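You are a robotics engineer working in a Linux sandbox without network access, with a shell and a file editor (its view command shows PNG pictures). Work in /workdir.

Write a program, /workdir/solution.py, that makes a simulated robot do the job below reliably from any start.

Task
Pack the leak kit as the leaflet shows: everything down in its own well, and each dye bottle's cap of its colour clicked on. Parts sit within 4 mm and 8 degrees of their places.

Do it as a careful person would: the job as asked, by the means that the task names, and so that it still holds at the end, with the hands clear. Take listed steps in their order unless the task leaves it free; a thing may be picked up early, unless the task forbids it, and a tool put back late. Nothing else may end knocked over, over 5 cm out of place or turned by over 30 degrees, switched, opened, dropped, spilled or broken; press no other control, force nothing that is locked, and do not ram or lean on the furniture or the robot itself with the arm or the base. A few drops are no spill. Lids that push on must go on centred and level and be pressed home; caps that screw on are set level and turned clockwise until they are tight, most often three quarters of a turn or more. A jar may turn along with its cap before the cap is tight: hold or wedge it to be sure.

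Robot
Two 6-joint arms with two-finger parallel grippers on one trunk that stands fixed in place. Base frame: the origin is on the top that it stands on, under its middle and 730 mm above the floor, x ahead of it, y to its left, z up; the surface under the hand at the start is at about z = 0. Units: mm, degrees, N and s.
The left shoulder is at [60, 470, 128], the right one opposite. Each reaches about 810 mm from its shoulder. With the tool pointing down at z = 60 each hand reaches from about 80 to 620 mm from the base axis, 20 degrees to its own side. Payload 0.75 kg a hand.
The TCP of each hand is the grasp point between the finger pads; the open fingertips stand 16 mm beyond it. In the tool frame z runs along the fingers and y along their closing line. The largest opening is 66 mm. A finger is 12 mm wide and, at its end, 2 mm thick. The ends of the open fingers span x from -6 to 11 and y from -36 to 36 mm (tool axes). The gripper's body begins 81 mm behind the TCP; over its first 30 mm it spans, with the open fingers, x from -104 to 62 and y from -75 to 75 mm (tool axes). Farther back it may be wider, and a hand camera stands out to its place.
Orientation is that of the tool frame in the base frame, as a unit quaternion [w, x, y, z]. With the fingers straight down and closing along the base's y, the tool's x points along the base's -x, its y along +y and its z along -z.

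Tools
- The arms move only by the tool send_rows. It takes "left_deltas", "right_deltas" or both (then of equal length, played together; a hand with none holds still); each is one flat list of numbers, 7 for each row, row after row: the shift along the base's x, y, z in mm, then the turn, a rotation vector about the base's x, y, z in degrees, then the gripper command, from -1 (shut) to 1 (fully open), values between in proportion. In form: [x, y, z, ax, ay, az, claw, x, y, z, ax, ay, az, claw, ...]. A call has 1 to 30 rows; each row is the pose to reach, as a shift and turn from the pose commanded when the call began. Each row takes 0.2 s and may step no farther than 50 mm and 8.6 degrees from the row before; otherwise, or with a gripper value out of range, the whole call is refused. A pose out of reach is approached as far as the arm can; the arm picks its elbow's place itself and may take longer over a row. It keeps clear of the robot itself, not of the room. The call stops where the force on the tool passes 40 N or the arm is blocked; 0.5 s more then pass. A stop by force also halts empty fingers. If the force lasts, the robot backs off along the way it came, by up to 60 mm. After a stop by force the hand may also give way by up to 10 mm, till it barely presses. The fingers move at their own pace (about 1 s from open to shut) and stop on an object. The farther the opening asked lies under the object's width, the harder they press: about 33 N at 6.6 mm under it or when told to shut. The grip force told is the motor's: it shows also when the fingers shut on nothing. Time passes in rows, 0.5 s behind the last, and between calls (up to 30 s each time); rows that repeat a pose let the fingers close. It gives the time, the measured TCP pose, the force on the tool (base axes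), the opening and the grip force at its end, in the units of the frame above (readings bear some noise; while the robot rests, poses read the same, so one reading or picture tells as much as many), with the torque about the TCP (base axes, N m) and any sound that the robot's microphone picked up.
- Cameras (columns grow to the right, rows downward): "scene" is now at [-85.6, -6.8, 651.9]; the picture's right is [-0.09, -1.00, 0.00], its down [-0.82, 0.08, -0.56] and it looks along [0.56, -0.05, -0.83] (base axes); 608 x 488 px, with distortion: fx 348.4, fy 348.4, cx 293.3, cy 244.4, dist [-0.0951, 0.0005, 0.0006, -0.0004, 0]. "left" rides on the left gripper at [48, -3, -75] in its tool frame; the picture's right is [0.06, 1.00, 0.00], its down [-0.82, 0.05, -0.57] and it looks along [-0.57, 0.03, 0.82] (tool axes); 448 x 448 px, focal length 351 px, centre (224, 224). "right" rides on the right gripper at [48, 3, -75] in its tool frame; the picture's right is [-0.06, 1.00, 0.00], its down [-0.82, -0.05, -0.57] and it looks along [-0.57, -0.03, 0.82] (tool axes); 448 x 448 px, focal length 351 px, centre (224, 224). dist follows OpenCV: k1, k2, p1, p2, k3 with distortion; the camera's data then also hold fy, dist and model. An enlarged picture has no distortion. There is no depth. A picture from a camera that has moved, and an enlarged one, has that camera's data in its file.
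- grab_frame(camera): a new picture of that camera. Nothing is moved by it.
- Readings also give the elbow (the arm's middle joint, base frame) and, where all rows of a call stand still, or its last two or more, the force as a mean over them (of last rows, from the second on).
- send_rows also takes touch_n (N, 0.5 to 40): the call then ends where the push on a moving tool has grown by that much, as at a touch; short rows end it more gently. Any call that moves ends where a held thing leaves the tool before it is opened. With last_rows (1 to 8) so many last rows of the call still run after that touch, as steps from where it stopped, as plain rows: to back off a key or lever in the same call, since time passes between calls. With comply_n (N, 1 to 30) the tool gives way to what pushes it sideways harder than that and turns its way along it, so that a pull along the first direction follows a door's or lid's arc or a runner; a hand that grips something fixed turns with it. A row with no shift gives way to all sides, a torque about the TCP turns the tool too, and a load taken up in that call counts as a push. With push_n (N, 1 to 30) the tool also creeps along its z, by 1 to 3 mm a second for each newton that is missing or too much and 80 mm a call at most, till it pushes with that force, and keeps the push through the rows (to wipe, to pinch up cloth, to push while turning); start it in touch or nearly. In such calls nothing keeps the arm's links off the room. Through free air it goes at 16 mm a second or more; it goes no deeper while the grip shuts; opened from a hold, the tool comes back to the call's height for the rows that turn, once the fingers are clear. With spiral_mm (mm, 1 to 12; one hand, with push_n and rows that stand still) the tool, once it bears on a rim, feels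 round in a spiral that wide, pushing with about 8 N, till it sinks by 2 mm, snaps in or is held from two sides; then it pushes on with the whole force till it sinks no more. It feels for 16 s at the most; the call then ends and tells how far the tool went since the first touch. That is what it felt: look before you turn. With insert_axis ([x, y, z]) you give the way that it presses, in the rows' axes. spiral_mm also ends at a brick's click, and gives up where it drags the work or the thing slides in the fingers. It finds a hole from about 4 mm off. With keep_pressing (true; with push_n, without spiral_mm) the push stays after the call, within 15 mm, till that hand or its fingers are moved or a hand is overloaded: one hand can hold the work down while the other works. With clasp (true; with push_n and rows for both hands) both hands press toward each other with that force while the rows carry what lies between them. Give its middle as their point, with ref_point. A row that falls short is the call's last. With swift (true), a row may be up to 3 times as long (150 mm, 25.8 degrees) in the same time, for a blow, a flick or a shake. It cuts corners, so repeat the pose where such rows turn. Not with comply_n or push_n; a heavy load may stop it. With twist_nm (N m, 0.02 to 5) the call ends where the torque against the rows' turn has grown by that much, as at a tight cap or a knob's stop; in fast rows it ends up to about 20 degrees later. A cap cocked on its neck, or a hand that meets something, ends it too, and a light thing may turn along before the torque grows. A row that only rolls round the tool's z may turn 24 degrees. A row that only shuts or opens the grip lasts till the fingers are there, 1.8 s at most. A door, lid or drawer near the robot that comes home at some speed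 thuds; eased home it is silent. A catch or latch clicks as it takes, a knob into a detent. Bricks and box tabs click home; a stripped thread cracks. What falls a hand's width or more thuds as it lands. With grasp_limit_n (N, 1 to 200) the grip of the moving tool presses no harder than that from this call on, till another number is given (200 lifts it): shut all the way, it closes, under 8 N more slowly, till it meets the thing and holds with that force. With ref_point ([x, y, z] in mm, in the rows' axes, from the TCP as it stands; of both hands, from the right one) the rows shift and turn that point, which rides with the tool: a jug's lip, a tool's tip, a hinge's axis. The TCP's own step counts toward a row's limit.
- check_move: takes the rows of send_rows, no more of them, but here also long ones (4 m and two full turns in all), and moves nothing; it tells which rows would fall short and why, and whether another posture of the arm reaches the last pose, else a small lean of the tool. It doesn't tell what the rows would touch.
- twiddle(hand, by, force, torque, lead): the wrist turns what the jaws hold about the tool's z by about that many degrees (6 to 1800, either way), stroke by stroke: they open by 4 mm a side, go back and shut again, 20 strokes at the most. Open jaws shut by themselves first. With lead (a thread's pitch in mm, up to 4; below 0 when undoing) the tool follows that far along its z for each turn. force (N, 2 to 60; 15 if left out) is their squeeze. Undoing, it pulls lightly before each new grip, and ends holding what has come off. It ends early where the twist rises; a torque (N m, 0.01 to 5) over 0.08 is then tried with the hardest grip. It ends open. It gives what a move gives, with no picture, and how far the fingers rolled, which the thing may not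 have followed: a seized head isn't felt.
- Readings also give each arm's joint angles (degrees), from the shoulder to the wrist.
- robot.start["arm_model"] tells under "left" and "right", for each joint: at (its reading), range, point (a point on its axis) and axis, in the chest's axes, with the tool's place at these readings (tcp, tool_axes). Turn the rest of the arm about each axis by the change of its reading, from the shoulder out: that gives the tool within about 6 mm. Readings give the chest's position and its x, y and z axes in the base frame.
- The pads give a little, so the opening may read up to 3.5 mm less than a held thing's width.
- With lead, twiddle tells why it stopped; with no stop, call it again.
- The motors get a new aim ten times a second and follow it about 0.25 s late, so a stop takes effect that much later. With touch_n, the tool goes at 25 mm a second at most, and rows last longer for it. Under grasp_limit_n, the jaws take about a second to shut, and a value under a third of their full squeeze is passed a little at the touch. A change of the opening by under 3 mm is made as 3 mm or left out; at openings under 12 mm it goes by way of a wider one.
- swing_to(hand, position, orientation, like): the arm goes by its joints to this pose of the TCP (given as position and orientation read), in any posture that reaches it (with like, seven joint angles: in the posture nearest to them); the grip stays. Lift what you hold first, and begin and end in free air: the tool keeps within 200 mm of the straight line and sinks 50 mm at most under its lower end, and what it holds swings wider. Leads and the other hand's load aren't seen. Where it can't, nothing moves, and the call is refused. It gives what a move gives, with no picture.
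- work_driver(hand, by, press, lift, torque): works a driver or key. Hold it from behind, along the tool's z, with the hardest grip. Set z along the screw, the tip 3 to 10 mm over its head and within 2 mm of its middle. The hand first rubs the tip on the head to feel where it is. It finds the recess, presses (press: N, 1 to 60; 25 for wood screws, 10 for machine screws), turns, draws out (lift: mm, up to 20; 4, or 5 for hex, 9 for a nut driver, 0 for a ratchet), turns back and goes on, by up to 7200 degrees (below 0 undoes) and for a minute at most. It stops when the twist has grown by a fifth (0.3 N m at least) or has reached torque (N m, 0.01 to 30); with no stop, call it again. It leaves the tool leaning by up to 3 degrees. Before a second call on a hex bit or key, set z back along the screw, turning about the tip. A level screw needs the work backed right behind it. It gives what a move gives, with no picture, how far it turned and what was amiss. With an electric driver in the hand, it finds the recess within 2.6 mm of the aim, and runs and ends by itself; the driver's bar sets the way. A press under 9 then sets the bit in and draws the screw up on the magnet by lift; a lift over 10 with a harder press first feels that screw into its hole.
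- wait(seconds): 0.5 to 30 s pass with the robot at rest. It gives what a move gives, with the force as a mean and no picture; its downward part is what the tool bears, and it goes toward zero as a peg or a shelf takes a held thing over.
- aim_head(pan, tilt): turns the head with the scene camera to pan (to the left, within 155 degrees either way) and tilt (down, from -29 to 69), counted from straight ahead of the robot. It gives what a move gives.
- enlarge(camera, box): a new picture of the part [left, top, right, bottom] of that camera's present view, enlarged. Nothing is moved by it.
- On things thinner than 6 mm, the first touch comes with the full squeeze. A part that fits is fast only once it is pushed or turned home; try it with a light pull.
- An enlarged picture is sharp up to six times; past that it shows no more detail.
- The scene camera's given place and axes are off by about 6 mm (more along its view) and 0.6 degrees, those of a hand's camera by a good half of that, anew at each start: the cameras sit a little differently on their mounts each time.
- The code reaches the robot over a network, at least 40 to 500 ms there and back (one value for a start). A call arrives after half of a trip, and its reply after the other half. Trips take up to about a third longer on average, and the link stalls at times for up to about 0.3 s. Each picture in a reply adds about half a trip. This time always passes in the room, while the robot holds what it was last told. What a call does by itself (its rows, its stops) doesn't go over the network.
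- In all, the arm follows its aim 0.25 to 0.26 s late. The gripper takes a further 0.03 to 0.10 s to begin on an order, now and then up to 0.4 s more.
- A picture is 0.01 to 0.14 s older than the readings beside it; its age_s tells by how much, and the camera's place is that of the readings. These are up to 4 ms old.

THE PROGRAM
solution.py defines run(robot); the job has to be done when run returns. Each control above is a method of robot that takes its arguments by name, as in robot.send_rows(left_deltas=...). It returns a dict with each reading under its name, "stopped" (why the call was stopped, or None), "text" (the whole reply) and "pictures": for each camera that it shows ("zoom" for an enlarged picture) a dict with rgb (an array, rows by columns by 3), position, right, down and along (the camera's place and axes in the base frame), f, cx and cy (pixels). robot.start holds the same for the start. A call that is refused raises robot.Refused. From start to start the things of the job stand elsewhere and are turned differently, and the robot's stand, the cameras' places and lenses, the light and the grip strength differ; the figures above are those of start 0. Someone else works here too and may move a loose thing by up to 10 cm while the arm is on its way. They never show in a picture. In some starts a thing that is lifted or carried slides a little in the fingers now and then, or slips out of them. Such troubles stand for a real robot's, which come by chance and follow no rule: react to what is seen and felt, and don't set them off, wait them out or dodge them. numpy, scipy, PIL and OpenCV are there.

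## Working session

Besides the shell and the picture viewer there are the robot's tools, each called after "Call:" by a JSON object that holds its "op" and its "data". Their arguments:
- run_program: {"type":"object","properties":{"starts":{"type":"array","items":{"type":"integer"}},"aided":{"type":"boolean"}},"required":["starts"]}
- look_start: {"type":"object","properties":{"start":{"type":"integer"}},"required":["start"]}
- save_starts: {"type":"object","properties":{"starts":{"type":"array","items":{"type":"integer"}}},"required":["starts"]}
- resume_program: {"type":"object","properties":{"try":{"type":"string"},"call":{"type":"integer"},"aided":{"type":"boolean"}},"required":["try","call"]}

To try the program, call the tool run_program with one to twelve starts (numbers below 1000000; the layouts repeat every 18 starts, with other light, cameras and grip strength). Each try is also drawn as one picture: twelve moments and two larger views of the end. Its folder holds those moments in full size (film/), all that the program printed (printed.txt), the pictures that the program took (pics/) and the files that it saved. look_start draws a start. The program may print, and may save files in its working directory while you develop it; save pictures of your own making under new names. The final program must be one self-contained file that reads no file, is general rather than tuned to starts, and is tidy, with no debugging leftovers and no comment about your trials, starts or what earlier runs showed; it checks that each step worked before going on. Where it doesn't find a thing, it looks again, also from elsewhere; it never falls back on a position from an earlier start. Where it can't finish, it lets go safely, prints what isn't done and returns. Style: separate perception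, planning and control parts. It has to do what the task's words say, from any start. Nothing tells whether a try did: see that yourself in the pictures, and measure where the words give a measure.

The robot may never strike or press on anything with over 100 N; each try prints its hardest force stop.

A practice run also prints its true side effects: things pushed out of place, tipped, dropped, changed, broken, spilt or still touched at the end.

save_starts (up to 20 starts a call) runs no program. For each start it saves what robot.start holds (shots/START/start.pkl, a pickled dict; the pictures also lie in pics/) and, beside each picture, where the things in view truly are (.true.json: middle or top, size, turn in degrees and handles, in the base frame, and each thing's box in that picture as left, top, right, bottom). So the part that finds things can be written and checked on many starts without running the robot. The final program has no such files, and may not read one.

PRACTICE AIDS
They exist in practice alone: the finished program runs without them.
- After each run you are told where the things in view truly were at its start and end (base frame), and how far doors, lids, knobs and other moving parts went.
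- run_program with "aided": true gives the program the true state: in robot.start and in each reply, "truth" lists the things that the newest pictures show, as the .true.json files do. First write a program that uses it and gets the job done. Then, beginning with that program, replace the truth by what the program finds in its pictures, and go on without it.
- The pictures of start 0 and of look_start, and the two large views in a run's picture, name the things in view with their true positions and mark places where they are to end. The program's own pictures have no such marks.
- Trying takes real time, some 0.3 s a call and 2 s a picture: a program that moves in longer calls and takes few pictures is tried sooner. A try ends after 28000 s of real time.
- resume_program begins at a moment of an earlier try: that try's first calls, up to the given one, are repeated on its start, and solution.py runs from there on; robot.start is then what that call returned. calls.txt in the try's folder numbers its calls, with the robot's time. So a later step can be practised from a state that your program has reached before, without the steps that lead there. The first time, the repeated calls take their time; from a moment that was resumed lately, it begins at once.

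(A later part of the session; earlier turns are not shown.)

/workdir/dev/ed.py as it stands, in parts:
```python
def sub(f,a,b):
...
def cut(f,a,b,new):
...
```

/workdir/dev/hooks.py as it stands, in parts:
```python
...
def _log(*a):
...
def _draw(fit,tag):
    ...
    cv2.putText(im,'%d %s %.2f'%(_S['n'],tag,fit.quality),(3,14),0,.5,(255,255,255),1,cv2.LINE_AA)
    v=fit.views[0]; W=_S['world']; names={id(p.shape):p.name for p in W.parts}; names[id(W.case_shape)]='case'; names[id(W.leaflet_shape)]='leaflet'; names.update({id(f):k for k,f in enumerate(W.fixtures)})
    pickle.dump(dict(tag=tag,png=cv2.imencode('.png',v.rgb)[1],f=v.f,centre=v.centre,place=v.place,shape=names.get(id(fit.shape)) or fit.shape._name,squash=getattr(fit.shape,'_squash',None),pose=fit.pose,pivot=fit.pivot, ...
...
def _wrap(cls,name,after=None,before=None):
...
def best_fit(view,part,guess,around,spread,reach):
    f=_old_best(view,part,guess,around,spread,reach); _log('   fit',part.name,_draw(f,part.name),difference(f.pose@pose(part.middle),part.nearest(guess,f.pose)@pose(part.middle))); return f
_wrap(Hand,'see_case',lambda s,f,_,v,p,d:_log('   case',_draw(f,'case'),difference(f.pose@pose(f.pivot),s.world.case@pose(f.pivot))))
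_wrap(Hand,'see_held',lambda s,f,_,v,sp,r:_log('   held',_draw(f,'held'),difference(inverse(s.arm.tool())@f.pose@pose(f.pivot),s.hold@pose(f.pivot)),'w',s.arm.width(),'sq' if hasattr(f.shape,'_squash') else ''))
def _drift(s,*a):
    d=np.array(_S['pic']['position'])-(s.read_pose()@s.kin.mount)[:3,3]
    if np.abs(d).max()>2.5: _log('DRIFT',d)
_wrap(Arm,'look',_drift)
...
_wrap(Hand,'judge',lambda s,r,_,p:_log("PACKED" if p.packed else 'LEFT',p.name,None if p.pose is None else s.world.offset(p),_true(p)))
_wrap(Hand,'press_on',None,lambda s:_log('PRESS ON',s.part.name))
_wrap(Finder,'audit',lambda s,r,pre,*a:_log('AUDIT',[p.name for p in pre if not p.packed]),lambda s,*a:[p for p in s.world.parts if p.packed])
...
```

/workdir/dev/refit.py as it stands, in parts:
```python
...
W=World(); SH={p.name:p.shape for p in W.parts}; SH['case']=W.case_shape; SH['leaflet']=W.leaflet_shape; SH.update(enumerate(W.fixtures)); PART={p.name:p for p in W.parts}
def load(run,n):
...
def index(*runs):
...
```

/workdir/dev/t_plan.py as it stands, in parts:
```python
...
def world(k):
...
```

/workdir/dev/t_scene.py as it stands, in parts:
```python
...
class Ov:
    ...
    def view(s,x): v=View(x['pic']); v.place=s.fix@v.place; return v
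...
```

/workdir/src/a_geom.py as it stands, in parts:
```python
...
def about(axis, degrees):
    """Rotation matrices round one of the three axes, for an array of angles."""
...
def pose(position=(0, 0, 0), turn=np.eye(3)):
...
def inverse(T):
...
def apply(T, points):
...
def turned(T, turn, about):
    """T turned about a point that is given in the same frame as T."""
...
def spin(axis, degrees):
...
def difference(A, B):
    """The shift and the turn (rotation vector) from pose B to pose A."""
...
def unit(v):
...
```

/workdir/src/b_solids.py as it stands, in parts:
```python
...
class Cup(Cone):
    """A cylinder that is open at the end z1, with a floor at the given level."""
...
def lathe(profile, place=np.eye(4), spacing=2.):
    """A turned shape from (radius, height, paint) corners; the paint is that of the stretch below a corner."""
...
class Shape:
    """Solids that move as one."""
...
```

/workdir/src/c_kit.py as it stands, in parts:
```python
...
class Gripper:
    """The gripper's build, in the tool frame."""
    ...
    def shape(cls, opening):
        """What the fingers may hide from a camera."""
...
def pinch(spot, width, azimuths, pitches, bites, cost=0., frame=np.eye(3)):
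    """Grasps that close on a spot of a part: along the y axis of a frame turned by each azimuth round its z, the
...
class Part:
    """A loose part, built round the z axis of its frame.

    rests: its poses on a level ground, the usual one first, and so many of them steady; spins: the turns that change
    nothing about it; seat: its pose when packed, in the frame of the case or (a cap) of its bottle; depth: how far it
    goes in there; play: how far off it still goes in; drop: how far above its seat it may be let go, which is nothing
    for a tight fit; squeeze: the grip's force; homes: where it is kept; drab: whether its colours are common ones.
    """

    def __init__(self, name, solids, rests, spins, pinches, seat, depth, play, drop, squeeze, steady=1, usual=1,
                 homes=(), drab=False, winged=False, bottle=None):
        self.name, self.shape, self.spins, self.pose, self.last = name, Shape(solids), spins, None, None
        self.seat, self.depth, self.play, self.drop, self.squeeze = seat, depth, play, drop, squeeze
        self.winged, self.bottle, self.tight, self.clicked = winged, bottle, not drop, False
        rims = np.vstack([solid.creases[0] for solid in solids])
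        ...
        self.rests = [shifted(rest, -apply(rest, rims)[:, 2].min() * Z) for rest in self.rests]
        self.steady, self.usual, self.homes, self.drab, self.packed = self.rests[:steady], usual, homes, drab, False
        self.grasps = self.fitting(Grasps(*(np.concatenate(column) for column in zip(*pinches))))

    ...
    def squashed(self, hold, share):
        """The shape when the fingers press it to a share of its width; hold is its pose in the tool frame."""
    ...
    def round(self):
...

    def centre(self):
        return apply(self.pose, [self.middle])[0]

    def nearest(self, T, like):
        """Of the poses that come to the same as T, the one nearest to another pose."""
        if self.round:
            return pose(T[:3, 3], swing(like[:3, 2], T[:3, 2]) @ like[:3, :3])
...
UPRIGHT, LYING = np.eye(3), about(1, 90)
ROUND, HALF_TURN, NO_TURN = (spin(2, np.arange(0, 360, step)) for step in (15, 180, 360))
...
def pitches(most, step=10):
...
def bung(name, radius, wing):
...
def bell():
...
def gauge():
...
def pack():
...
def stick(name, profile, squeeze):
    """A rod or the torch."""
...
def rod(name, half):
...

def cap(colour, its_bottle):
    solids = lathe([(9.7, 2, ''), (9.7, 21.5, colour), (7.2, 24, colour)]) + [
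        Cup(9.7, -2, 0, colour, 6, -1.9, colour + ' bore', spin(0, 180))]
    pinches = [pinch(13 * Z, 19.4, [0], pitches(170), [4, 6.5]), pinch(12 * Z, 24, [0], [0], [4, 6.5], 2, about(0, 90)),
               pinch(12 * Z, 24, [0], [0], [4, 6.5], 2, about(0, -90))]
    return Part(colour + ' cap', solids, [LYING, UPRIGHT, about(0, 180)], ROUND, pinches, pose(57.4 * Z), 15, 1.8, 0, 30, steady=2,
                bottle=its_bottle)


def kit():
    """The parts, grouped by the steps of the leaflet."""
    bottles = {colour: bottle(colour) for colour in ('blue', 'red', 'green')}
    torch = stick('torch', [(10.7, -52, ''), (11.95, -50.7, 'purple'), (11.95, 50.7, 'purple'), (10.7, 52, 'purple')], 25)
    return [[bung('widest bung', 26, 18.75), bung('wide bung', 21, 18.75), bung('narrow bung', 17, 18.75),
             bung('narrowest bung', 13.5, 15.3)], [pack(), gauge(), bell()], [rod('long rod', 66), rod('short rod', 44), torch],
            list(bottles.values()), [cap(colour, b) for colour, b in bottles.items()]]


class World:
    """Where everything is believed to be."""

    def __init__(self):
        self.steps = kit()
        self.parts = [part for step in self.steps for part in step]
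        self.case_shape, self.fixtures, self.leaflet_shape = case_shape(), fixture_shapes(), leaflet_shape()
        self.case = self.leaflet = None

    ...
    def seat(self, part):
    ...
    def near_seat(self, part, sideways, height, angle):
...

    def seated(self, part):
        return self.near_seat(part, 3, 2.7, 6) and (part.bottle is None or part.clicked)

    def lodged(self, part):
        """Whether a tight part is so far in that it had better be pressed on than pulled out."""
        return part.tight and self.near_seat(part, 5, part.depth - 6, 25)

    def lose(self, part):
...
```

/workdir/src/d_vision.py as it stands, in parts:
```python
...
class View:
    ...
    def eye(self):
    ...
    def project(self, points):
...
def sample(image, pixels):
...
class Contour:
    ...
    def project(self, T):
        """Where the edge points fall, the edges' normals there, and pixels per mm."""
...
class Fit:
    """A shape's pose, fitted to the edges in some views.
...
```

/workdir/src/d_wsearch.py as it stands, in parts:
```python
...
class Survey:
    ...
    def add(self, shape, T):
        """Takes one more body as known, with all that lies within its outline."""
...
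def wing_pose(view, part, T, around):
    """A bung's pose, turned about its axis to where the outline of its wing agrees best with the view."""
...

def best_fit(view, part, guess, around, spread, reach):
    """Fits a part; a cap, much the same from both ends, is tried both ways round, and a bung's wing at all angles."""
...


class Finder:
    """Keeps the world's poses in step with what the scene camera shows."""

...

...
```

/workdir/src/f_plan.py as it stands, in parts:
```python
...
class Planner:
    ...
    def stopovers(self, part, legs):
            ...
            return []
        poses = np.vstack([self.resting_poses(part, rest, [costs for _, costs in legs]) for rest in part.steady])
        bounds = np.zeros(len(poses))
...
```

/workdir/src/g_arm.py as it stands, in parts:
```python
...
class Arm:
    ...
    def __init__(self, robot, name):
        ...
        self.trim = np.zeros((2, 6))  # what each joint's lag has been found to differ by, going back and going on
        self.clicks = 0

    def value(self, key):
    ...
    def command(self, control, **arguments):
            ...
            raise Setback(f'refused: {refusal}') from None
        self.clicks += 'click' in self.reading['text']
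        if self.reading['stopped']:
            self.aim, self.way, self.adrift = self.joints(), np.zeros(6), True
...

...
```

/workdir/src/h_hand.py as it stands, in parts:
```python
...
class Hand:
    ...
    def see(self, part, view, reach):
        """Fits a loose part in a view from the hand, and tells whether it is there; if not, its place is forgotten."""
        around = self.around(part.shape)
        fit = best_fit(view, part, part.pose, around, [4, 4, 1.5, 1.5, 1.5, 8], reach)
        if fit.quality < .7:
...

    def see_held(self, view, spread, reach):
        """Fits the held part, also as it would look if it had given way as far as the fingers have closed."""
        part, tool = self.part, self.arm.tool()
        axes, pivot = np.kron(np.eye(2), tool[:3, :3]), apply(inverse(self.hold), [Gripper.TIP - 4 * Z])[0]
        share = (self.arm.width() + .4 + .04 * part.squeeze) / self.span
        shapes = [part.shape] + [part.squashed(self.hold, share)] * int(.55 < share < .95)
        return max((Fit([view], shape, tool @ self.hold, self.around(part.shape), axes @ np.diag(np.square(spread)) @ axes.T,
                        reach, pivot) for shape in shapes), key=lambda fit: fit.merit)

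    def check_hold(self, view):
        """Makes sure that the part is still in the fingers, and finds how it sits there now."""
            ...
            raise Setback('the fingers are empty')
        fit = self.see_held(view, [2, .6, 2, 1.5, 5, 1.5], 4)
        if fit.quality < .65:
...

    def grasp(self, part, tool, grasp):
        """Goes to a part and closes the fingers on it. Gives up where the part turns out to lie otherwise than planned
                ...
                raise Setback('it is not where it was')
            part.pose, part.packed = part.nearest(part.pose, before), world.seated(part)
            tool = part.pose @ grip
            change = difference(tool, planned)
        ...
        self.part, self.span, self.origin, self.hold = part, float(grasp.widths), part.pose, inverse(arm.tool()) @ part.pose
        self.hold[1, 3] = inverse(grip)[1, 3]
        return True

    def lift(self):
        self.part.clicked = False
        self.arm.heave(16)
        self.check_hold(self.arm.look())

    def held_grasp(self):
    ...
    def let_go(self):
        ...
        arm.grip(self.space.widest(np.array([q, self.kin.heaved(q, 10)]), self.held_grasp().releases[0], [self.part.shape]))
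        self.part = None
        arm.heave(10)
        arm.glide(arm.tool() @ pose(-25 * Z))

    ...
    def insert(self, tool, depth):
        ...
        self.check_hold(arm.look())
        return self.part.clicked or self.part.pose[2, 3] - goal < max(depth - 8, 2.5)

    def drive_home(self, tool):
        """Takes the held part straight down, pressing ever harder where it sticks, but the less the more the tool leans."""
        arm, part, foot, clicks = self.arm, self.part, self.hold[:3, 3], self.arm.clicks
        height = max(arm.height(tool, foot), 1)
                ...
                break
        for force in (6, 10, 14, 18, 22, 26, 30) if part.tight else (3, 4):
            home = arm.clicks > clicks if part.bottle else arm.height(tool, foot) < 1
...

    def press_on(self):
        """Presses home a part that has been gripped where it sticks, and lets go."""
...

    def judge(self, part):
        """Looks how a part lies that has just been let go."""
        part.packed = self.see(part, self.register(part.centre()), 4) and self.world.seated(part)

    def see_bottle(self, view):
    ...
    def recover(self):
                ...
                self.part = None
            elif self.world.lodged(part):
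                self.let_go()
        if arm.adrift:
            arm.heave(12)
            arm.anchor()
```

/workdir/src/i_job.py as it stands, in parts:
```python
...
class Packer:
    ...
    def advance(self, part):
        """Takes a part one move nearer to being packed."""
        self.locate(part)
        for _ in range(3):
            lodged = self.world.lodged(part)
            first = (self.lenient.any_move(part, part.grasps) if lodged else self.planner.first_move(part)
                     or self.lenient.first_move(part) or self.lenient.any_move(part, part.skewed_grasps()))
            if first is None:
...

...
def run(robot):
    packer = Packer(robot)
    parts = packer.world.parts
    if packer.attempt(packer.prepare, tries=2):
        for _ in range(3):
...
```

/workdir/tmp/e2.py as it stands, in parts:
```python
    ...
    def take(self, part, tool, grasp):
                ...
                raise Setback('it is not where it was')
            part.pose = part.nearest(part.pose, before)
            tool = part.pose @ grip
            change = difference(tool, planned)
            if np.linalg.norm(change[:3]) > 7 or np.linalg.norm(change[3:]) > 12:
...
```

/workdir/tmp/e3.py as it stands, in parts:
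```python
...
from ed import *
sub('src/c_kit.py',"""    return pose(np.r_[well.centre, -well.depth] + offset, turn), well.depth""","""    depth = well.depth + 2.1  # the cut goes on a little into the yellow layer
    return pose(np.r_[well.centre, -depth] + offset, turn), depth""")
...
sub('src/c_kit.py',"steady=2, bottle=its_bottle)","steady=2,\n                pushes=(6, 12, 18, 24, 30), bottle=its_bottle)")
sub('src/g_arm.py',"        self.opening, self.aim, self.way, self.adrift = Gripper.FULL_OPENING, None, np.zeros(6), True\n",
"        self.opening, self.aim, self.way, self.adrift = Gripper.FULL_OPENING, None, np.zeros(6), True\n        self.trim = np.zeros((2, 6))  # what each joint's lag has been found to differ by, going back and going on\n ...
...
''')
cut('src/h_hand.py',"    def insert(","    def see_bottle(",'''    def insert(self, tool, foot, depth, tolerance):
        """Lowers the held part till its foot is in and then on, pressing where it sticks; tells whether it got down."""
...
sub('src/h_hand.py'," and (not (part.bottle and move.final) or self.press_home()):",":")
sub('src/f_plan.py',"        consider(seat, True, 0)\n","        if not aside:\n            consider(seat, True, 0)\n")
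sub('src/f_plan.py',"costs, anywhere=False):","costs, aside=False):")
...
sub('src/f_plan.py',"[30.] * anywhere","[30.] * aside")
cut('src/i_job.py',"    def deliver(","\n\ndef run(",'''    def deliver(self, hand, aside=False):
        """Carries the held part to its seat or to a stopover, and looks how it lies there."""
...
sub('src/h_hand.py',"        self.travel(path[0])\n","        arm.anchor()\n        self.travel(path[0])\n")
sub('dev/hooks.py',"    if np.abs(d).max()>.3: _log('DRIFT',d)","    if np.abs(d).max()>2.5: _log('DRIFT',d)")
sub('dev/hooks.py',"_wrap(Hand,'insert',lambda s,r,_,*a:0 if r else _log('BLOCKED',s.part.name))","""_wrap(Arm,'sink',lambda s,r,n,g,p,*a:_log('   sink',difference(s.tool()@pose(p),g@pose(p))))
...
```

View /workdir/tmp/m.png

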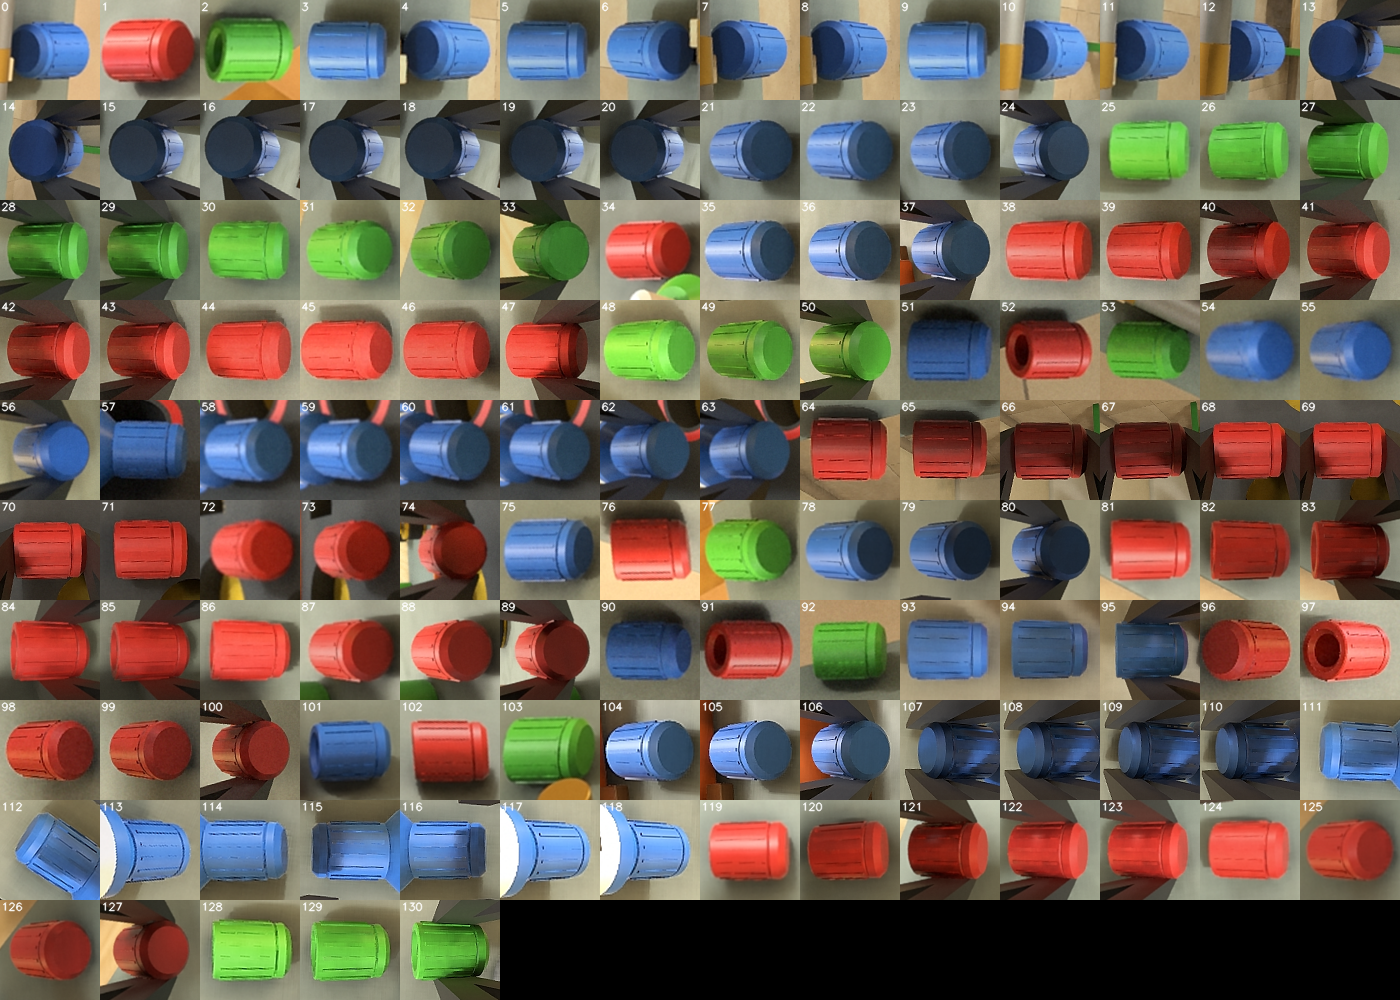

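```bash
cd /workdir && cat > dev/v.py <<'E'
from refit import *
rows=pickle.load(open('/workdir/tmp/caps.pkl','rb'))
flipped={0,4,7,8,*range(10,21),96,107,108,109,110,111,112,115}
def cues(view,T):
    light=np.log(view.smooth.sum(-1)+30)
    middle=apply(T,[12*Z])[0]; eye=unit(view.eye-middle); axis=T[:3,2]; lean=eye@axis
    side=unit(np.cross(axis,eye)); front=np.cross(side,axis)
    def lit(p): return sample(light,view.project(p))
    end=middle+12*np.sign(lean)*axis
    a=np.radians(np.r_[-25:26:10])[:,None]
    ring=np.array([lit((end+7*(s*np.cos(a)*side+np.sin(a)*front))[None]).mean() for s in(1,-1)])
    inner=lit((end+np.linspace(-3.5,3.5,7)[:,None]*side)[None]).mean()
    bore=ring.min()-inner
    a=np.radians(np.r_[-45:46:5])[:,None,None]; z=np.arange(-10,10.1,.25)
    prof=lit(middle+9.7*(np.cos(a)*front+np.sin(a)*side)+z[:,None]*axis).mean(0)
    dip=np.minimum(prof[:-8],prof[8:])-prof[4:-4]; zz=z[4:-4]
    dip2=(prof[:-8]+prof[8:])/2-prof[4:-4]
    g=[dip[np.abs(zz-s*7)<1.3].max() for s in(1,-1)]; g2=[dip2[np.abs(zz-s*7)<1.3].max() for s in(1,-1)]
    return lean,bore,g[0],g[1],g2[0],g2[1],zz[dip.argmax()]
R=[]
for k,r in enumerate(rows):
    d=load(r[0],r[1]); v=d['view']; T=d['pose']
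    if k in flipped: T=T@turned(np.eye(4),about(0,180),12*Z)
    R.append((k,*cues(v,T)))
R=np.array(R)
for r in R[np.argsort(R[:,1])]: print('%3d lean %5.2f bore %5.2f | g %5.2f %5.2f | %5.2f %5.2f z%5.1f'%tuple(r))
E
cd dev && timeout 300 python3 v.py
```

```text
111 lean -0.98 bore -0.08 | g  0.00 -0.01 |  0.00  0.00 z  5.5
112 lean -0.97 bore  0.09 | g  0.00 -0.01 |  0.01  0.00 z  7.5
109 lean -0.95 bore -0.37 | g -0.00 -0.02 | -0.00  0.00 z -2.0
107 lean -0.95 bore -0.45 | g  0.00 -0.01 |  0.01  0.00 z  7.5
108 lean -0.93 bore -0.39 | g  0.00 -0.01 |  0.00  0.00 z  8.5
110 lean -0.92 bore -0.41 | g -0.00 -0.03 |  0.01  0.01 z  3.0
118 lean -0.76 bore -0.19 | g  0.18 -0.00 |  0.20  0.00 z  5.8
 97 lean -0.76 bore  0.67 | g  0.10 -0.00 |  0.11  0.00 z  6.5
117 lean -0.75 bore -0.13 | g  0.19 -0.00 |  0.20  0.00 z  6.0
113 lean -0.74 bore -0.21 | g  0.19  0.00 |  0.20  0.00 z  5.8
 52 lean -0.53 bore  0.86 | g  0.19  0.00 |  0.19  0.00 z  6.5
 91 lean -0.49 bore  0.79 | g  0.22  0.01 |  0.23  0.01 z  6.5
  2 lean -0.37 bore  0.54 | g  0.25  0.00 |  0.25  0.00 z  6.8
 85 lean -0.31 bore -0.28 | g  0.04 -0.00 |  0.04  0.00 z  6.0
 84 lean -0.29 bore -0.14 | g  0.07 -0.01 |  0.08  0.00 z  6.2
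130 lean -0.28 bore  0.02 | g  0.06 -0.01 |  0.10  0.01 z  6.0
 83 lean -0.28 bore  0.16 | g  0.02 -0.00 |  0.09  0.01 z  1.0
129 lean -0.21 bore -0.08 | g  0.21 -0.00 |  0.23  0.01 z  6.8
101 lean -0.20 bore  0.17 | g  0.08  0.00 |  0.08  0.01 z  6.8
 86 lean -0.17 bore -0.18 | g  0.12  0.00 |  0.12  0.00 z  6.5
 82 lean -0.17 bore  0.03 | g  0.14  0.00 |  0.15  0.00 z  6.8
 95 lean -0.12 bore -0.08 | g  0.01 -0.02 |  0.02  0.00 z  8.8
128 lean -0.11 bore  0.05 | g  0.37  0.00 |  0.38  0.01 z  7.2
 81 lean -0.10 bore -0.04 | g  0.15 -0.00 |  0.17  0.00 z  7.2
 70 lean -0.08 bore -0.58 | g  0.32 -0.04 |  0.33  0.00 z  6.2
 69 lean -0.07 bore -0.67 | g  0.32 -0.03 |  0.33  0.00 z  6.2
 68 lean -0.07 bore -0.69 | g  0.31 -0.03 |  0.32  0.00 z  6.2
 67 lean -0.07 bore -0.34 | g  0.19  0.01 |  0.25  0.01 z  6.5
 71 lean -0.04 bore -0.27 | g  0.26 -0.00 |  0.27  0.00 z  6.8
 94 lean -0.03 bore -0.12 | g  0.10 -0.01 |  0.16  0.00 z  7.0
 66 lean -0.02 bore -0.33 | g  0.14  0.01 |  0.19  0.01 z  7.2
115 lean -0.01 bore -0.46 | g  0.16 -0.00 |  0.21  0.00 z  7.0
102 lean -0.01 bore -0.16 | g  0.24 -0.00 |  0.26  0.00 z  7.2
 65 lean  0.01 bore -0.14 | g  0.30  0.00 |  0.30  0.00 z  7.2
 64 lean  0.03 bore -0.18 | g  0.25  0.01 |  0.25  0.01 z  7.0
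 76 lean  0.05 bore -0.14 | g  0.13  0.01 |  0.14  0.01 z  7.0
 93 lean  0.06 bore -0.14 | g  0.16  0.01 |  0.19  0.01 z  7.2
114 lean  0.06 bore  0.09 | g -0.01 -0.00 |  0.05 -0.00 z  4.8
116 lean  0.11 bore -0.07 | g  0.19 -0.00 |  0.25 -0.00 z  7.0
 57 lean  0.13 bore -0.17 | g  0.17 -0.00 |  0.19  0.00 z  6.5
 51 lean  0.14 bore -0.20 | g  0.17  0.01 |  0.18  0.01 z  7.0
 92 lean  0.16 bore -0.28 | g  0.22  0.00 |  0.23  0.00 z  7.0
  9 lean  0.16 bore -0.19 | g  0.26  0.00 |  0.26  0.00 z  7.0
 25 lean  0.16 bore  0.03 | g  0.18  0.00 |  0.19  0.00 z  7.0
  3 lean  0.17 bore -0.15 | g  0.14  0.00 |  0.15  0.00 z  7.0
119 lean  0.17 bore -0.14 | g  0.13 -0.00 |  0.16  0.00 z  7.0
  5 lean  0.17 bore -0.15 | g  0.25  0.00 |  0.26  0.00 z  7.0
124 lean  0.23 bore  0.00 | g  0.15  0.00 |  0.17  0.00 z  7.2
 30 lean  0.25 bore  0.03 | g  0.12 -0.00 |  0.12  0.00 z  7.2
 26 lean  0.25 bore  0.03 | g  0.14  0.00 |  0.14  0.00 z  7.0
120 lean  0.29 bore -0.01 | g  0.09  0.01 |  0.09  0.01 z  7.5
 38 lean  0.30 bore -0.02 | g  0.26  0.00 |  0.27  0.00 z  7.0
123 lean  0.34 bore  0.05 | g  0.09  0.01 |  0.09  0.02 z  7.2
122 lean  0.34 bore  0.02 | g  0.08  0.01 |  0.08  0.01 z  7.2
121 lean  0.35 bore -0.03 | g  0.06  0.00 |  0.14  0.01 z  7.2
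 90 lean  0.36 bore -0.09 | g  0.07 -0.01 |  0.08  0.00 z  7.2
 44 lean  0.36 bore  0.03 | g  0.08 -0.01 |  0.10  0.01 z  7.2
 27 lean  0.37 bore  0.01 | g  0.07 -0.02 |  0.11  0.01 z  7.2
 29 lean  0.37 bore -0.00 | g  0.06 -0.02 |  0.11  0.01 z  7.2
 28 lean  0.38 bore  0.01 | g  0.05 -0.01 |  0.10  0.01 z  7.2
 39 lean  0.38 bore -0.07 | g  0.19 -0.01 |  0.22  0.00 z  7.0
 47 lean  0.38 bore  0.05 | g  0.26  0.00 |  0.30  0.00 z  6.8
103 lean  0.38 bore -0.13 | g  0.25 -0.00 |  0.26  0.00 z  6.8
 75 lean  0.44 bore -0.01 | g  0.20 -0.00 |  0.21  0.00 z  6.8
 43 lean  0.46 bore -0.00 | g  0.02 -0.02 |  0.07  0.01 z  7.5
 42 lean  0.46 bore -0.01 | g -0.01 -0.03 |  0.09  0.00 z -0.5
 41 lean  0.47 bore -0.03 | g -0.01 -0.02 |  0.11  0.01 z -0.8
 46 lean  0.47 bore -0.04 | g  0.10  0.00 |  0.12  0.00 z  7.0
 40 lean  0.48 bore  0.02 | g  0.03 -0.02 |  0.13  0.00 z  6.5
 53 lean  0.52 bore -0.38 | g  0.04  0.01 |  0.05  0.01 z  7.5
 45 lean  0.55 bore  0.01 | g  0.01 -0.00 |  0.03  0.00 z  5.5
 48 lean  0.59 bore -0.00 | g  0.03 -0.00 |  0.03  0.00 z  5.5
  1 lean  0.61 bore -0.07 | g  0.13 -0.00 |  0.14  0.00 z  7.0
 49 lean  0.67 bore -0.03 | g  0.12 -0.00 |  0.18  0.00 z  6.8
 34 lean  0.70 bore -0.04 | g  0.08  0.00 |  0.09  0.00 z  7.0
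 35 lean  0.72 bore -0.01 | g  0.19  0.00 |  0.22  0.00 z  7.0
 50 lean  0.74 bore -0.02 | g  0.33 -0.01 |  0.34  0.00 z  6.8
 98 lean  0.74 bore  0.02 | g  0.13  0.00 |  0.16  0.00 z  6.5
104 lean  0.74 bore -0.02 | g  0.19 -0.00 |  0.21  0.00 z  6.5
 54 lean  0.75 bore -0.11 | g -0.00 -0.00 |  0.01  0.00 z  5.0
  0 lean  0.75 bore  0.12 | g  0.01 -0.00 |  0.02  0.04 z  8.5
 78 lean  0.75 bore  0.01 | g  0.11  0.00 |  0.12  0.00 z  6.5
  6 lean  0.75 bore -0.01 | g  0.04  0.00 |  0.05  0.00 z  7.0
 96 lean  0.75 bore  0.02 | g -0.01  0.00 |  0.01  0.06 z  8.8
 22 lean  0.76 bore -0.01 | g  0.11 -0.00 |  0.13  0.00 z  6.5
  4 lean  0.76 bore  0.07 | g -0.02 -0.00 | -0.00  0.03 z  9.0
125 lean  0.76 bore -0.01 | g  0.04  0.00 |  0.05  0.00 z  6.5
 31 lean  0.76 bore  0.00 | g  0.00  0.00 |  0.02  0.00 z  6.0
 58 lean  0.77 bore -0.02 | g  0.04  0.00 |  0.05  0.00 z  5.5
 77 lean  0.78 bore -0.00 | g  0.03  0.00 |  0.04  0.00 z  6.8
 36 lean  0.79 bore -0.01 | g  0.26 -0.00 |  0.28  0.00 z  6.8
 63 lean  0.79 bore -0.03 | g  0.11 -0.02 |  0.12 -0.00 z  6.8
105 lean  0.79 bore -0.02 | g  0.28 -0.00 |  0.30  0.00 z  6.5
 79 lean  0.80 bore  0.00 | g  0.18 -0.00 |  0.18  0.00 z  6.5
 99 lean  0.80 bore -0.01 | g  0.13  0.00 |  0.15  0.00 z  6.5
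 55 lean  0.81 bore -0.10 | g  0.03  0.00 |  0.04  0.00 z  6.5
126 lean  0.81 bore -0.01 | g  0.07 -0.00 |  0.08  0.00 z  7.0
 23 lean  0.82 bore -0.05 | g  0.16 -0.00 |  0.17  0.00 z  6.8
 32 lean  0.83 bore -0.03 | g  0.05 -0.00 |  0.07  0.01 z  6.8
 37 lean  0.83 bore -0.02 | g  0.30 -0.01 |  0.33  0.00 z  6.5
  8 lean  0.83 bore -0.01 | g -0.02  0.00 |  0.01  0.03 z  9.0
  7 lean  0.83 bore -0.01 | g -0.02  0.00 |  0.01  0.03 z  9.0
106 lean  0.84 bore -0.03 | g  0.37 -0.01 |  0.38  0.00 z  6.2
 21 lean  0.84 bore -0.03 | g  0.12  0.00 |  0.15  0.00 z  6.5
 60 lean  0.84 bore -0.02 | g -0.03 -0.00 | -0.00 -0.00 z  9.0
 59 lean  0.84 bore  0.01 | g -0.01 -0.00 |  0.02  0.00 z  8.8
 87 lean  0.84 bore  0.00 | g  0.04 -0.00 |  0.06  0.00 z  6.8
 61 lean  0.85 bore -0.02 | g -0.01 -0.00 | -0.00  0.00 z -7.5
 80 lean  0.85 bore -0.01 | g  0.13 -0.02 |  0.17  0.00 z  6.5
 11 lean  0.85 bore  0.08 | g -0.01  0.00 |  0.01  0.01 z  9.0
100 lean  0.85 bore  0.00 | g  0.25 -0.01 |  0.26 -0.00 z  6.5
 62 lean  0.86 bore -0.04 | g -0.02 -0.02 | -0.00 -0.00 z  2.2
 72 lean  0.86 bore  0.02 | g  0.02 -0.00 |  0.02  0.00 z  7.5
 33 lean  0.86 bore -0.01 | g  0.09 -0.01 |  0.10  0.00 z  6.5
 56 lean  0.86 bore -0.07 | g  0.03 -0.02 |  0.03  0.00 z  6.8
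 88 lean  0.87 bore -0.00 | g  0.08 -0.00 |  0.10  0.00 z  6.5
 24 lean  0.87 bore -0.03 | g  0.16 -0.01 |  0.18  0.00 z  6.8
 10 lean  0.87 bore  0.08 | g -0.01 -0.00 |  0.01  0.00 z  8.8
127 lean  0.88 bore -0.05 | g  0.10 -0.01 |  0.13  0.00 z  7.5
 73 lean  0.90 bore -0.06 | g  0.03  0.00 |  0.03  0.00 z  7.2
 12 lean  0.90 bore  0.21 | g -0.01 -0.00 |  0.01 -0.00 z -4.0
 89 lean  0.91 bore -0.01 | g  0.06 -0.01 |  0.07  0.00 z  6.5
 20 lean  0.92 bore -0.03 | g  0.06 -0.01 |  0.07 -0.00 z  7.5
 19 lean  0.92 bore -0.03 | g  0.07 -0.00 |  0.07 -0.00 z  8.0
 14 lean  0.92 bore  0.01 | g  0.03 -0.01 |  0.06 -0.00 z  8.8
 13 lean  0.93 bore  0.01 | g  0.01 -0.01 |  0.06 -0.00 z  8.8
 15 lean  0.93 bore -0.05 | g  0.06 -0.01 |  0.07 -0.00 z  8.5
 17 lean  0.93 bore -0.04 | g  0.05 -0.01 |  0.07 -0.00 z  8.5
 74 lean  0.95 bore -0.17 | g -0.04 -0.00 |  0.01  0.00 z -9.0
 16 lean  0.98 bore -0.13 | g -0.01 -0.00 |  0.00 -0.00 z -5.8
 18 lean  0.98 bore -0.13 | g -0.01 -0.00 |  0.00 -0.00 z -5.2
```

```bash
cd /workdir && cat > dev/e1.py <<'E'
from ed import *
# ---- kit
cut('src/c_kit.py',"def cap(colour, its_bottle):","def kit():",'''def cap(colour, its_bottle):
    def solids(place):
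        return lathe([(9.7, 2, ''), (9.7, 21.5, colour), (7.2, 24, colour)], place) + [
            Cup(9.7, -2, 0, colour, 6, -1.9, colour + ' bore', place @ spin(0, 180))]
    pinches = [pinch(13 * Z, 19.4, [0], pitches(170), [4, 6.5]), pinch(12 * Z, 24, [0], [0], [4, 6.5], 2, about(0, 90)),
               pinch(12 * Z, 24, [0], [0], [4, 6.5], 2, about(0, -90))]
    part = Part(colour + ' cap', solids(np.eye(4)), [LYING, UPRIGHT, about(0, 180)], ROUND, pinches, pose(56.1 * Z), 16, 1.8, 0, 30)
    part.bottle, part.capped, part.steady = its_bottle, Shape(its_bottle.shape.solids + solids(part.seat)), {0, 1}
    return part


''')
sub('src/c_kit.py','''    rests: its poses on a level ground, the usual one first, and so many of them steady; spins: the turns that change
    nothing about it; seat: its pose when packed, in the frame of the case or (a cap) of its bottle; depth: how far it
    goes in there; play: how far off it still goes in; drop: how far above its seat it may be let go, which is nothing
    for a tight fit; squeeze: the grip's force; homes: where it is kept; drab: whether its colours are common ones.
''','''    rests: its poses on a level ground, so many of the first ones usual; steady: those that it may be set down in;
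    spins: the turns that change nothing about it; seat: its pose when packed, in the frame of the case or (a cap) of
    its bottle; depth: how far it goes in there; play: how far off it still goes in; drop: how far above its seat it
    may be let go, which is nothing for a tight fit; squeeze: the grip's force; homes: where it is kept; drab: whether
    its colours are common ones; capped: for a cap, the shape of its bottle with it on.
''')
sub('src/c_kit.py','''squeeze, steady=1, usual=1,
                 homes=(), drab=False, winged=False, bottle=None):''','''squeeze, usual=1, homes=(),
                 drab=False, winged=False):''')
sub('src/c_kit.py',"self.winged, self.bottle, self.tight, self.clicked = winged, bottle, not drop, False","self.winged, self.tight, self.bottle, self.capped, self.clicked = winged, not drop, None, None, False")
sub('src/c_kit.py',"self.rests[:steady], usual","{0}, usual")
sub('src/c_kit.py','''    def centre(self):
        return apply(self.pose, [self.middle])[0]
''','''    def centre(self):
        return apply(self.pose, [self.middle])[0]

    def present_rest(self):
        return int(np.argmax([((rest @ self.spins)[:, 2, :3] @ self.pose[2, :3]).max() for rest in self.rests]))
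''')
cut('src/c_kit.py',"    def seated(self, part):","    def lodged(",'''    def settle(self, part):
        """Notes whether a part is packed. A cap that is clicked on is from then on one with its bottle."""
        part.packed = part.clicked if part.bottle else self.near_seat(part, 3, 2.7, 6)
        if part.packed and part.bottle:
            part.bottle.shape = part.capped
            self.parts.remove(part)

''')
sub('src/c_kit.py','''        return part.tight and self.near_seat(part, 5, part.depth - 6, 25)''','''        placed = part.bottle is None or part.bottle.pose is not None
        return part.tight and placed and self.near_seat(part, 5, part.depth - 6, 25)''')
cut('src/c_kit.py',"def kit():","class World:",'''def kit():
    """The parts, in the order of the leaflet's steps."""
    bottles = {colour: bottle(colour) for colour in ('blue', 'red', 'green')}
    torch = stick('torch', [(10.7, -52, ''), (11.95, -50.7, 'purple'), (11.95, 50.7, 'purple'), (10.7, 52, 'purple')], 25)
    return [bung('widest bung', 26, 18.75), bung('wide bung', 21, 18.75), bung('narrow bung', 17, 18.75),
            bung('narrowest bung', 13.5, 15.3), pack(), gauge(), bell(), rod('long rod', 66), rod('short rod', 44), torch,
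            *bottles.values(), *(cap(colour, its_bottle) for colour, its_bottle in bottles.items())]


''')
sub('src/c_kit.py','''        self.steps = kit()
        self.parts = [part for step in self.steps for part in step]
''','''        self.parts = kit()
''')
# ---- search
cut('src/d_wsearch.py',"def best_fit(","class Finder:",'''def cap_cues(view, T):
    """How well a view bears out that a cap lies this way round: by the groove near its closed end, and by whether
    the end that faces the camera has a dark bore."""
    light, middle, axis = np.log(view.smooth.sum(-1) + 30), apply(T, [12 * Z])[0], T[:3, 2]
    lean, side = unit(view.eye - middle) @ axis, unit(np.cross(axis, view.eye - middle))

    def arc(radius, degrees):
        return radius * (np.cross(side, axis) * np.cos(np.radians(degrees))[:, None] + side * np.sin(np.radians(degrees))[:, None])

    profile = sample(light, view.project(middle + arc(9.7, pitches(45, 5))[:, None] + np.outer(np.arange(4.5, 9.6, .25), axis))).mean(0)
    groove = (np.minimum(profile[:-8], profile[8:]) - profile[4:-4]).max()
    rows = np.array([arc(radius, way + pitches(25)) for radius in (7.3, 2.5) for way in (90, -90)])
    face = sample(light, view.project(middle + 12 * np.sign(lean) * axis + rows)).mean(1)
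    bore = np.clip((face[:2].min() - face[2:].mean() - .35) / .15, -1, 1) * (abs(lean) > .45)
    return np.clip(groove / .02, 0, 3) - bore * np.sign(lean)


def right_way_round(fit, refit):
    """A cap's outline is much the same from both ends: turns its fit end for end if the view speaks for that."""
    other = refit(fit.pose @ turned(np.eye(4), about(0, 180), fit.shape.middle))
    gain = cap_cues(fit.views[0], other.pose) - cap_cues(fit.views[0], fit.pose)
    return other if gain + 3 * (other.quality - fit.quality) > 1 else fit


def best_fit(view, part, guess, around, spread, reach):
    """Fits a part; a cap is tried both ways round, and a bung's wing at all angles."""
    fit = Fit([view], part.shape, guess, around, spread, reach)
    if part.winged and reach > 3:
        return max(fit, Fit([view], part.shape, wing_pose(view, part, fit.pose, around), around, spread, 2), key=lambda fit: fit.merit)
    return right_way_round(fit, lambda T: Fit([view], part.shape, T, around, spread, 3)) if part.bottle else fit


''')
# ---- plan
sub('src/f_plan.py',"self.resting_poses(part, rest, [costs for _, costs in legs]) for rest in part.steady]","self.resting_poses(part, part.rests[k], [costs for _, costs in legs]) for k in part.steady]")
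# ---- arm
sub('src/g_arm.py',"        self.clicks = 0\n","        self.clicked = False\n")
sub('src/g_arm.py',"        self.clicks += 'click' in self.reading['text']\n","        self.clicked |= any(sound in self.reading['text'] for sound in ('snap', 'click'))\n")
# ---- hand
sub('src/h_hand.py','''        around = self.around(part.shape)
        fit = best_fit(view, part, part.pose, around, [4''','''        if part.bottle and self.world.lodged(part):
            return self.see_capped(part, view)
        around = self.around(part.shape)
        fit = best_fit(view, part, part.pose, around, [4''')
sub('src/h_hand.py','''    def see_held(self''','''    def see_capped(self, cap, view):
        """The same for a cap on its bottle, where it has few edges of its own."""
        bottle, around = cap.bottle, self.around(cap.shape, cap.bottle.shape)
        capped, bare = (Fit([view], shape, bottle.pose, around, [1, 1, .3, .5, .5, .1], 3) for shape in (cap.capped, bottle.shape))
        if capped.quality > max(bare.quality, .4):
            bottle.pose, cap.pose = capped.pose, cap.nearest(capped.pose @ cap.seat, cap.pose)
        else:
            self.world.lose(cap)
        return cap.pose is not None

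    def see_held(self''')
sub('src/h_hand.py',"            part.pose, part.packed = part.nearest(part.pose, before), world.seated(part)\n","            part.pose = part.nearest(part.pose, before)\n            world.settle(part)\n")
sub('src/h_hand.py','''        self.hold[1, 3] = inverse(grip)[1, 3]
''','''        self.hold[1, 3], arm.clicked = inverse(grip)[1, 3], False
''')
sub('src/h_hand.py','''        self.part.clicked = False
        self.arm.heave(16)
        self.check_hold(self.arm.look())
''','''        self.arm.heave(16)
        self.check_hold(self.arm.look(), either_way=self.part.bottle is not None)
''')
sub('src/h_hand.py',"    def check_hold(self, view):","    def check_hold(self, view, either_way=False):")
sub('src/h_hand.py',"    def see_held(self, view, spread, reach):","    def see_held(self, view, guess, spread, reach):")
sub('src/h_hand.py',"shape, tool @ self.hold, self.around(part.shape), axes","shape, guess, self.around(part.shape), axes")
sub('src/h_hand.py',"        axes, pivot = np.kron(np.eye(2), tool[:3, :3]), apply(inverse(self.hold), [Gripper.TIP - 4 * Z])[0]","        axes, pivot = np.kron(np.eye(2), tool[:3, :3]), apply(inverse(guess) @ tool, [Gripper.TIP - 4 * Z])[0]")
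sub('src/h_hand.py',"part.squashed(self.hold, share)","part.squashed(inverse(tool) @ guess, share)")
cut('src/h_hand.py',"        fit = self.see_held(view, [2, .6","    def grasp(",'''        tool, slight = self.arm.tool(), [2, .6, 2, 1.5, 5, 1.5]
        fit = self.see_held(view, tool @ self.hold, slight, 4)
        if fit.quality < .65:
            wide = self.see_held(view, tool @ self.hold, [7, 1, 7, 8, 18, 10], 14)
            fit = wide if wide.merit > fit.merit + .06 * fit.expected + 3 else fit
        if fit.quality > .3:
            self.hold = inverse(tool) @ (right_way_round(fit, lambda T: self.see_held(view, T, slight, 3)) if either_way else fit).pose
        self.part.pose = tool @ self.hold

''')
sub('src/h_hand.py','''        self.part = None
        arm.heave(10)
        arm.glide''','''        self.part.clicked, self.part = arm.clicked and self.part.bottle is not None, None
        arm.heave(10)
        arm.glide''')
sub('src/h_hand.py',"        return self.part.clicked or self.part.pose","        return arm.clicked and self.part.bottle is not None or self.part.pose")
sub('src/h_hand.py',"arm, part, foot, clicks = self.arm, self.part, self.hold[:3, 3], self.arm.clicks","arm, part, foot = self.arm, self.part, self.hold[:3, 3]")
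cut('src/h_hand.py',"        for force in (6, 10, 14","    def press_on(",'''        for force in (6, 10, 14, 18, 22, 26) if part.tight else (3, 4):
            home = arm.clicked if part.bottle else arm.height(tool, foot) < 1
            if home or force * np.linalg.norm(tool[:2, 2]) > 10 or np.linalg.norm(arm.value('contact_force')) > 31:
                break
            arm.press(force, foot)
        arm.relax()

''')
sub('src/h_hand.py','''        part.packed = self.see(part, self.register(part.centre()), 4) and self.world.seated(part)
''','''        if self.see(part, self.register(part.centre()), 4):
            self.world.settle(part)
''')
sub('src/h_hand.py','''            elif self.world.lodged(part):
                self.let_go()''','''            elif self.world.lodged(part):
                self.let_go()
            elif part.bottle and arm.clicked:  # the bottle has come up with its cap
                self.part, self.hold, self.origin = part.bottle, self.hold @ inverse(part.seat), part.bottle.pose
                part.clicked, part.bottle.packed = True, False
                self.world.settle(part)''')
# ---- job
sub('src/i_job.py','''        self.locate(part)
        for _ in range(3):
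            lodged = self.world.lodged(part)
''','''        self.locate(part)
        for _ in range(3):
            lodged = self.world.lodged(part)
            part.steady.add(part.present_rest())
''')
sub('src/i_job.py',"    parts = packer.world.parts\n","    parts = list(packer.world.parts)\n")
sub('dev/hooks.py',"lambda s,f,_,v,sp,r:_log('   held'","lambda s,f,_,v,g,sp,r:_log('   held'")
sub('dev/hooks.py',"names[id(W.case_shape)]='case'","names.update({id(p.capped):p.name+'ped' for p in W.parts if p.capped}); names[id(W.case_shape)]='case'")
sub('dev/hooks.py',"_wrap(Hand,'press_on'","_wrap(Hand,'see_capped',lambda s,r,_,c,v:_log('   capped',r))\n_wrap(Hand,'press_on'")
sub('dev/hooks.py',"difference(f.pose@pose(part.middle),part.nearest(guess,f.pose)@pose(part.middle))); return f","difference(f.pose@pose(part.middle),part.nearest(guess,f.pose)@pose(part.middle))); return f\n_old_rw=right_way_round\ndef right_way_round(fit,refit):\n    f=_old_rw(fit,refit)\n    if f is not fit: _log('FLIP',_draw(fit,'before'))\n    return f")
E
cd dev && python3 e1.py && cd .. && grep -n "seated\|\.steps" src/*.py dev/t_plan.py dev/hooks.py; cat > dev/v.py <<'E'
from refit import *
rows=pickle.load(open('/workdir/tmp/caps.pkl','rb'))
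flipped={0,4,7,8,*range(10,21),96,107,108,109,110,111,112,115}
F=turned(np.eye(4),about(0,180),12*Z)
for k,r in enumerate(rows):
    if 107<=k<=118 or 10<=k<=20: continue
    d=load(r[0],r[1]); v=d['view']; T=d['pose']; p=PART[d['shape']]
    if k in flipped: T=T@F
    out=[]
    for G in (T,T@F):
        f=best_fit(v,p,G,d['bodies'],[3,3,1.5,2,2,6],4); out+=[f.pose[:3,2]@T[:3,2]>0]
    f0=Fit([v],p.shape,T,d['bodies'],[3,3,1.5,2,2,6],4); f1=Fit([v],p.shape,f0.pose@F,d['bodies'],[3,3,1.5,2,2,6],3)
    c0,c1=cap_cues(v,f0.pose),cap_cues(v,f1.pose); g=c0-c1+3*(f0.quality-f1.quality)
    if not all(out) or g<1.7: print(k,d['tag'],out,'lean %.2f cues %.1f %.1f q %.2f %.2f'%(unit(v.eye-T[:3,3])@T[:3,2],c0,c1,f0.quality,f1.quality))
E
cd dev; timeout 500 python3 v.py
```

```text
95 held [np.True_, np.True_] lean 0.01 cues 0.5 0.0 q 0.81 0.51
```

```bash
cd /workdir && cat > dev/v.py <<'E'
from refit import *
res={True:[],False:[]}
for run in ('021_start2','021_start7','021_start10','021_start4'):
  I=index(run); last=-9
  for r,n,shape,tag,hand,reach in I:
    if not hand or tag=='held' or not isinstance(shape,str) or shape.split()[-1] not in('cap','bottle') or n-last<3: continue
    d=load(r,n); col=shape.split()[0]; cap=PART[col+' cap']; bottle=cap.bottle; seat=d['case']@bottle.seat
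    c=apply(d['pose'],[PART[shape].middle])[0]
    if np.linalg.norm(c[:2]-seat[:2,3])>5: continue
    last=n
    around=[(s,T) for s,T in d['bodies'] if s is not cap.shape and s is not bottle.shape]
    a,b=(Fit([d['view']],s,seat,around,[1,1,.3,.5,.5,.1],3) for s in(cap.capped,bottle.shape))
    res['cap' in shape].append((round(a.quality,2),round(b.quality,2),a.expected,b.expected))
for k in res: print(k,res[k])
E
cd dev; timeout 560 python3 v.py
```

```text
True [(0.8, 0.66, 167, 170), (0.72, 0.58, 162, 168), (0.78, 0.63, 163, 171), (0.74, 0.62, 164, 170), (0.8, 0.64, 162, 168), (0.74, 0.59, 164, 170), (0.78, 0.63, 162, 166), (0.82, 0.61, 160, 168), (0.75, 0.64, 164, 172), (0.77, 0.59, 162, 168), (0.81, 0.64, 165, 173), (0.7, 0.59, 164, 170), (0.72, 0.61, 162, 168), (0.49, 0.3, 146, 152), (0.76, 0.59, 144, 169), (0.81, 0.6, 146, 179), (0.68, 0.5, 150, 178), (0.67, 0.48, 138, 181), (0.82, 0.66, 159, 172), (0.82, 0.64, 164, 171), (0.77, 0.62, 167, 173), (0.76, 0.58, 156, 170), (0.5, 0.33, 120, 169), (0.75, 0.49, 130, 175), (0.8, 0.73, 167, 161), (0.8, 0.81, 147, 128), (0.77, 0.57, 146, 161), (0.69, 0.58, 166, 173), (0.8, 0.56, 148, 176), (0.75, 0.72, 146, 130), (0.73, 0.62, 150, 162), (0.6, 0.48, 122, 126), (0.8, 0.76, 130, 135), (0.72, 0.62, 136, 137), (0.69, 0.61, 150, 150), (0.73, 0.56, 145, 167), (0.77, 0.65, 169, 172), (0.74, 0.55, 138, 186), (0.45, 0.34, 88, 122), (0.75, 0.56, 134, 183), (0.57, 0.41, 88, 121), (0.72, 0.55, 134, 183), (0.55, 0.37, 98, 134), (0.7, 0.51, 138, 189), (0.43, 0.32, 94, 131), (0.69, 0.51, 136, 185), (0.77, 0.55, 128, 183), (0.5, 0.34, 96, 135), (0.72, 0.54, 156, 177), (0.71, 0.52, 150, 203), (0.81, 0.59, 144, 197), (0.64, 0.5, 152, 193), (0.32, 0.19, 137, 135), (0.78, 0.62, 162, 176), (0.74, 0.56, 164, 173), (0.71, 0.49, 150, 178), (0.73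, 0.47, 150, 184), (0.77, 0.52, 148, 174), (0.81, 0.49, 140, 181), (0.83, 0.51, 152, 175), (0.8, 0.51, 144, 180), (0.72, 0.5, 148, 179), (0.76, 0.53, 144, 183), (0.72, 0.51, 152, 175), (0.79, 0.51, 145, 184), (0.83, 0.64, 162, 171), (0.7, 0.6, 162, 168), (0.67, 0.52, 159, 170), (0.65, 0.4, 130, 183), (0.78, 0.65, 165, 178), (0.66, 0.52, 162, 174), (0.64, 0.54, 160, 168), (0.78, 0.65, 162, 178), (0.77, 0.64, 163, 168), (0.78, 0.66, 160, 164), (0.67, 0.43, 136, 181), (0.64, 0.43, 138, 182), (0.7, 0.51, 150, 173), (0.69, 0.5, 148, 181), (0.74, 0.57, 163, 171), (0.75, 0.62, 167, 172), (0.77, 0.48, 138, 181), (0.22, 0.13, 140, 188), (0.77, 0.64, 171, 171), (0.74, 0.59, 163, 169), (0.75, 0.61, 165, 171), (0.73, 0.62, 163, 167), (0.79, 0.62, 163, 170), (0.77, 0.56, 154, 186), (0.75, 0.55, 153, 168), (0.65, 0.5, 161, 180), (0.71, 0.57, 164, 168), (0.79, 0.66, 171, 176), (0.7, 0.53, 158, 172), (0.79, 0.47, 146, 187), (0.71, 0.5, 140, 181), (0.69, 0.46, 140, 182), (0.73, 0.47, 150, 173), (0.89, 0.55, 144, 181)]
False [(0.35, 0.64, 104, 159), (0.68, 0.89, 148, 168), (0.65, 0.87, 158, 171), (0.61, 0.72, 88, 120), (0.63, 0.88, 135, 180), (0.6, 0.73, 114, 168), (0.6, 0.81, 152, 170), (0.66, 0.83, 136, 187), (0.62, 0.86, 166, 153), (0.59, 0.81, 137, 180)]
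```

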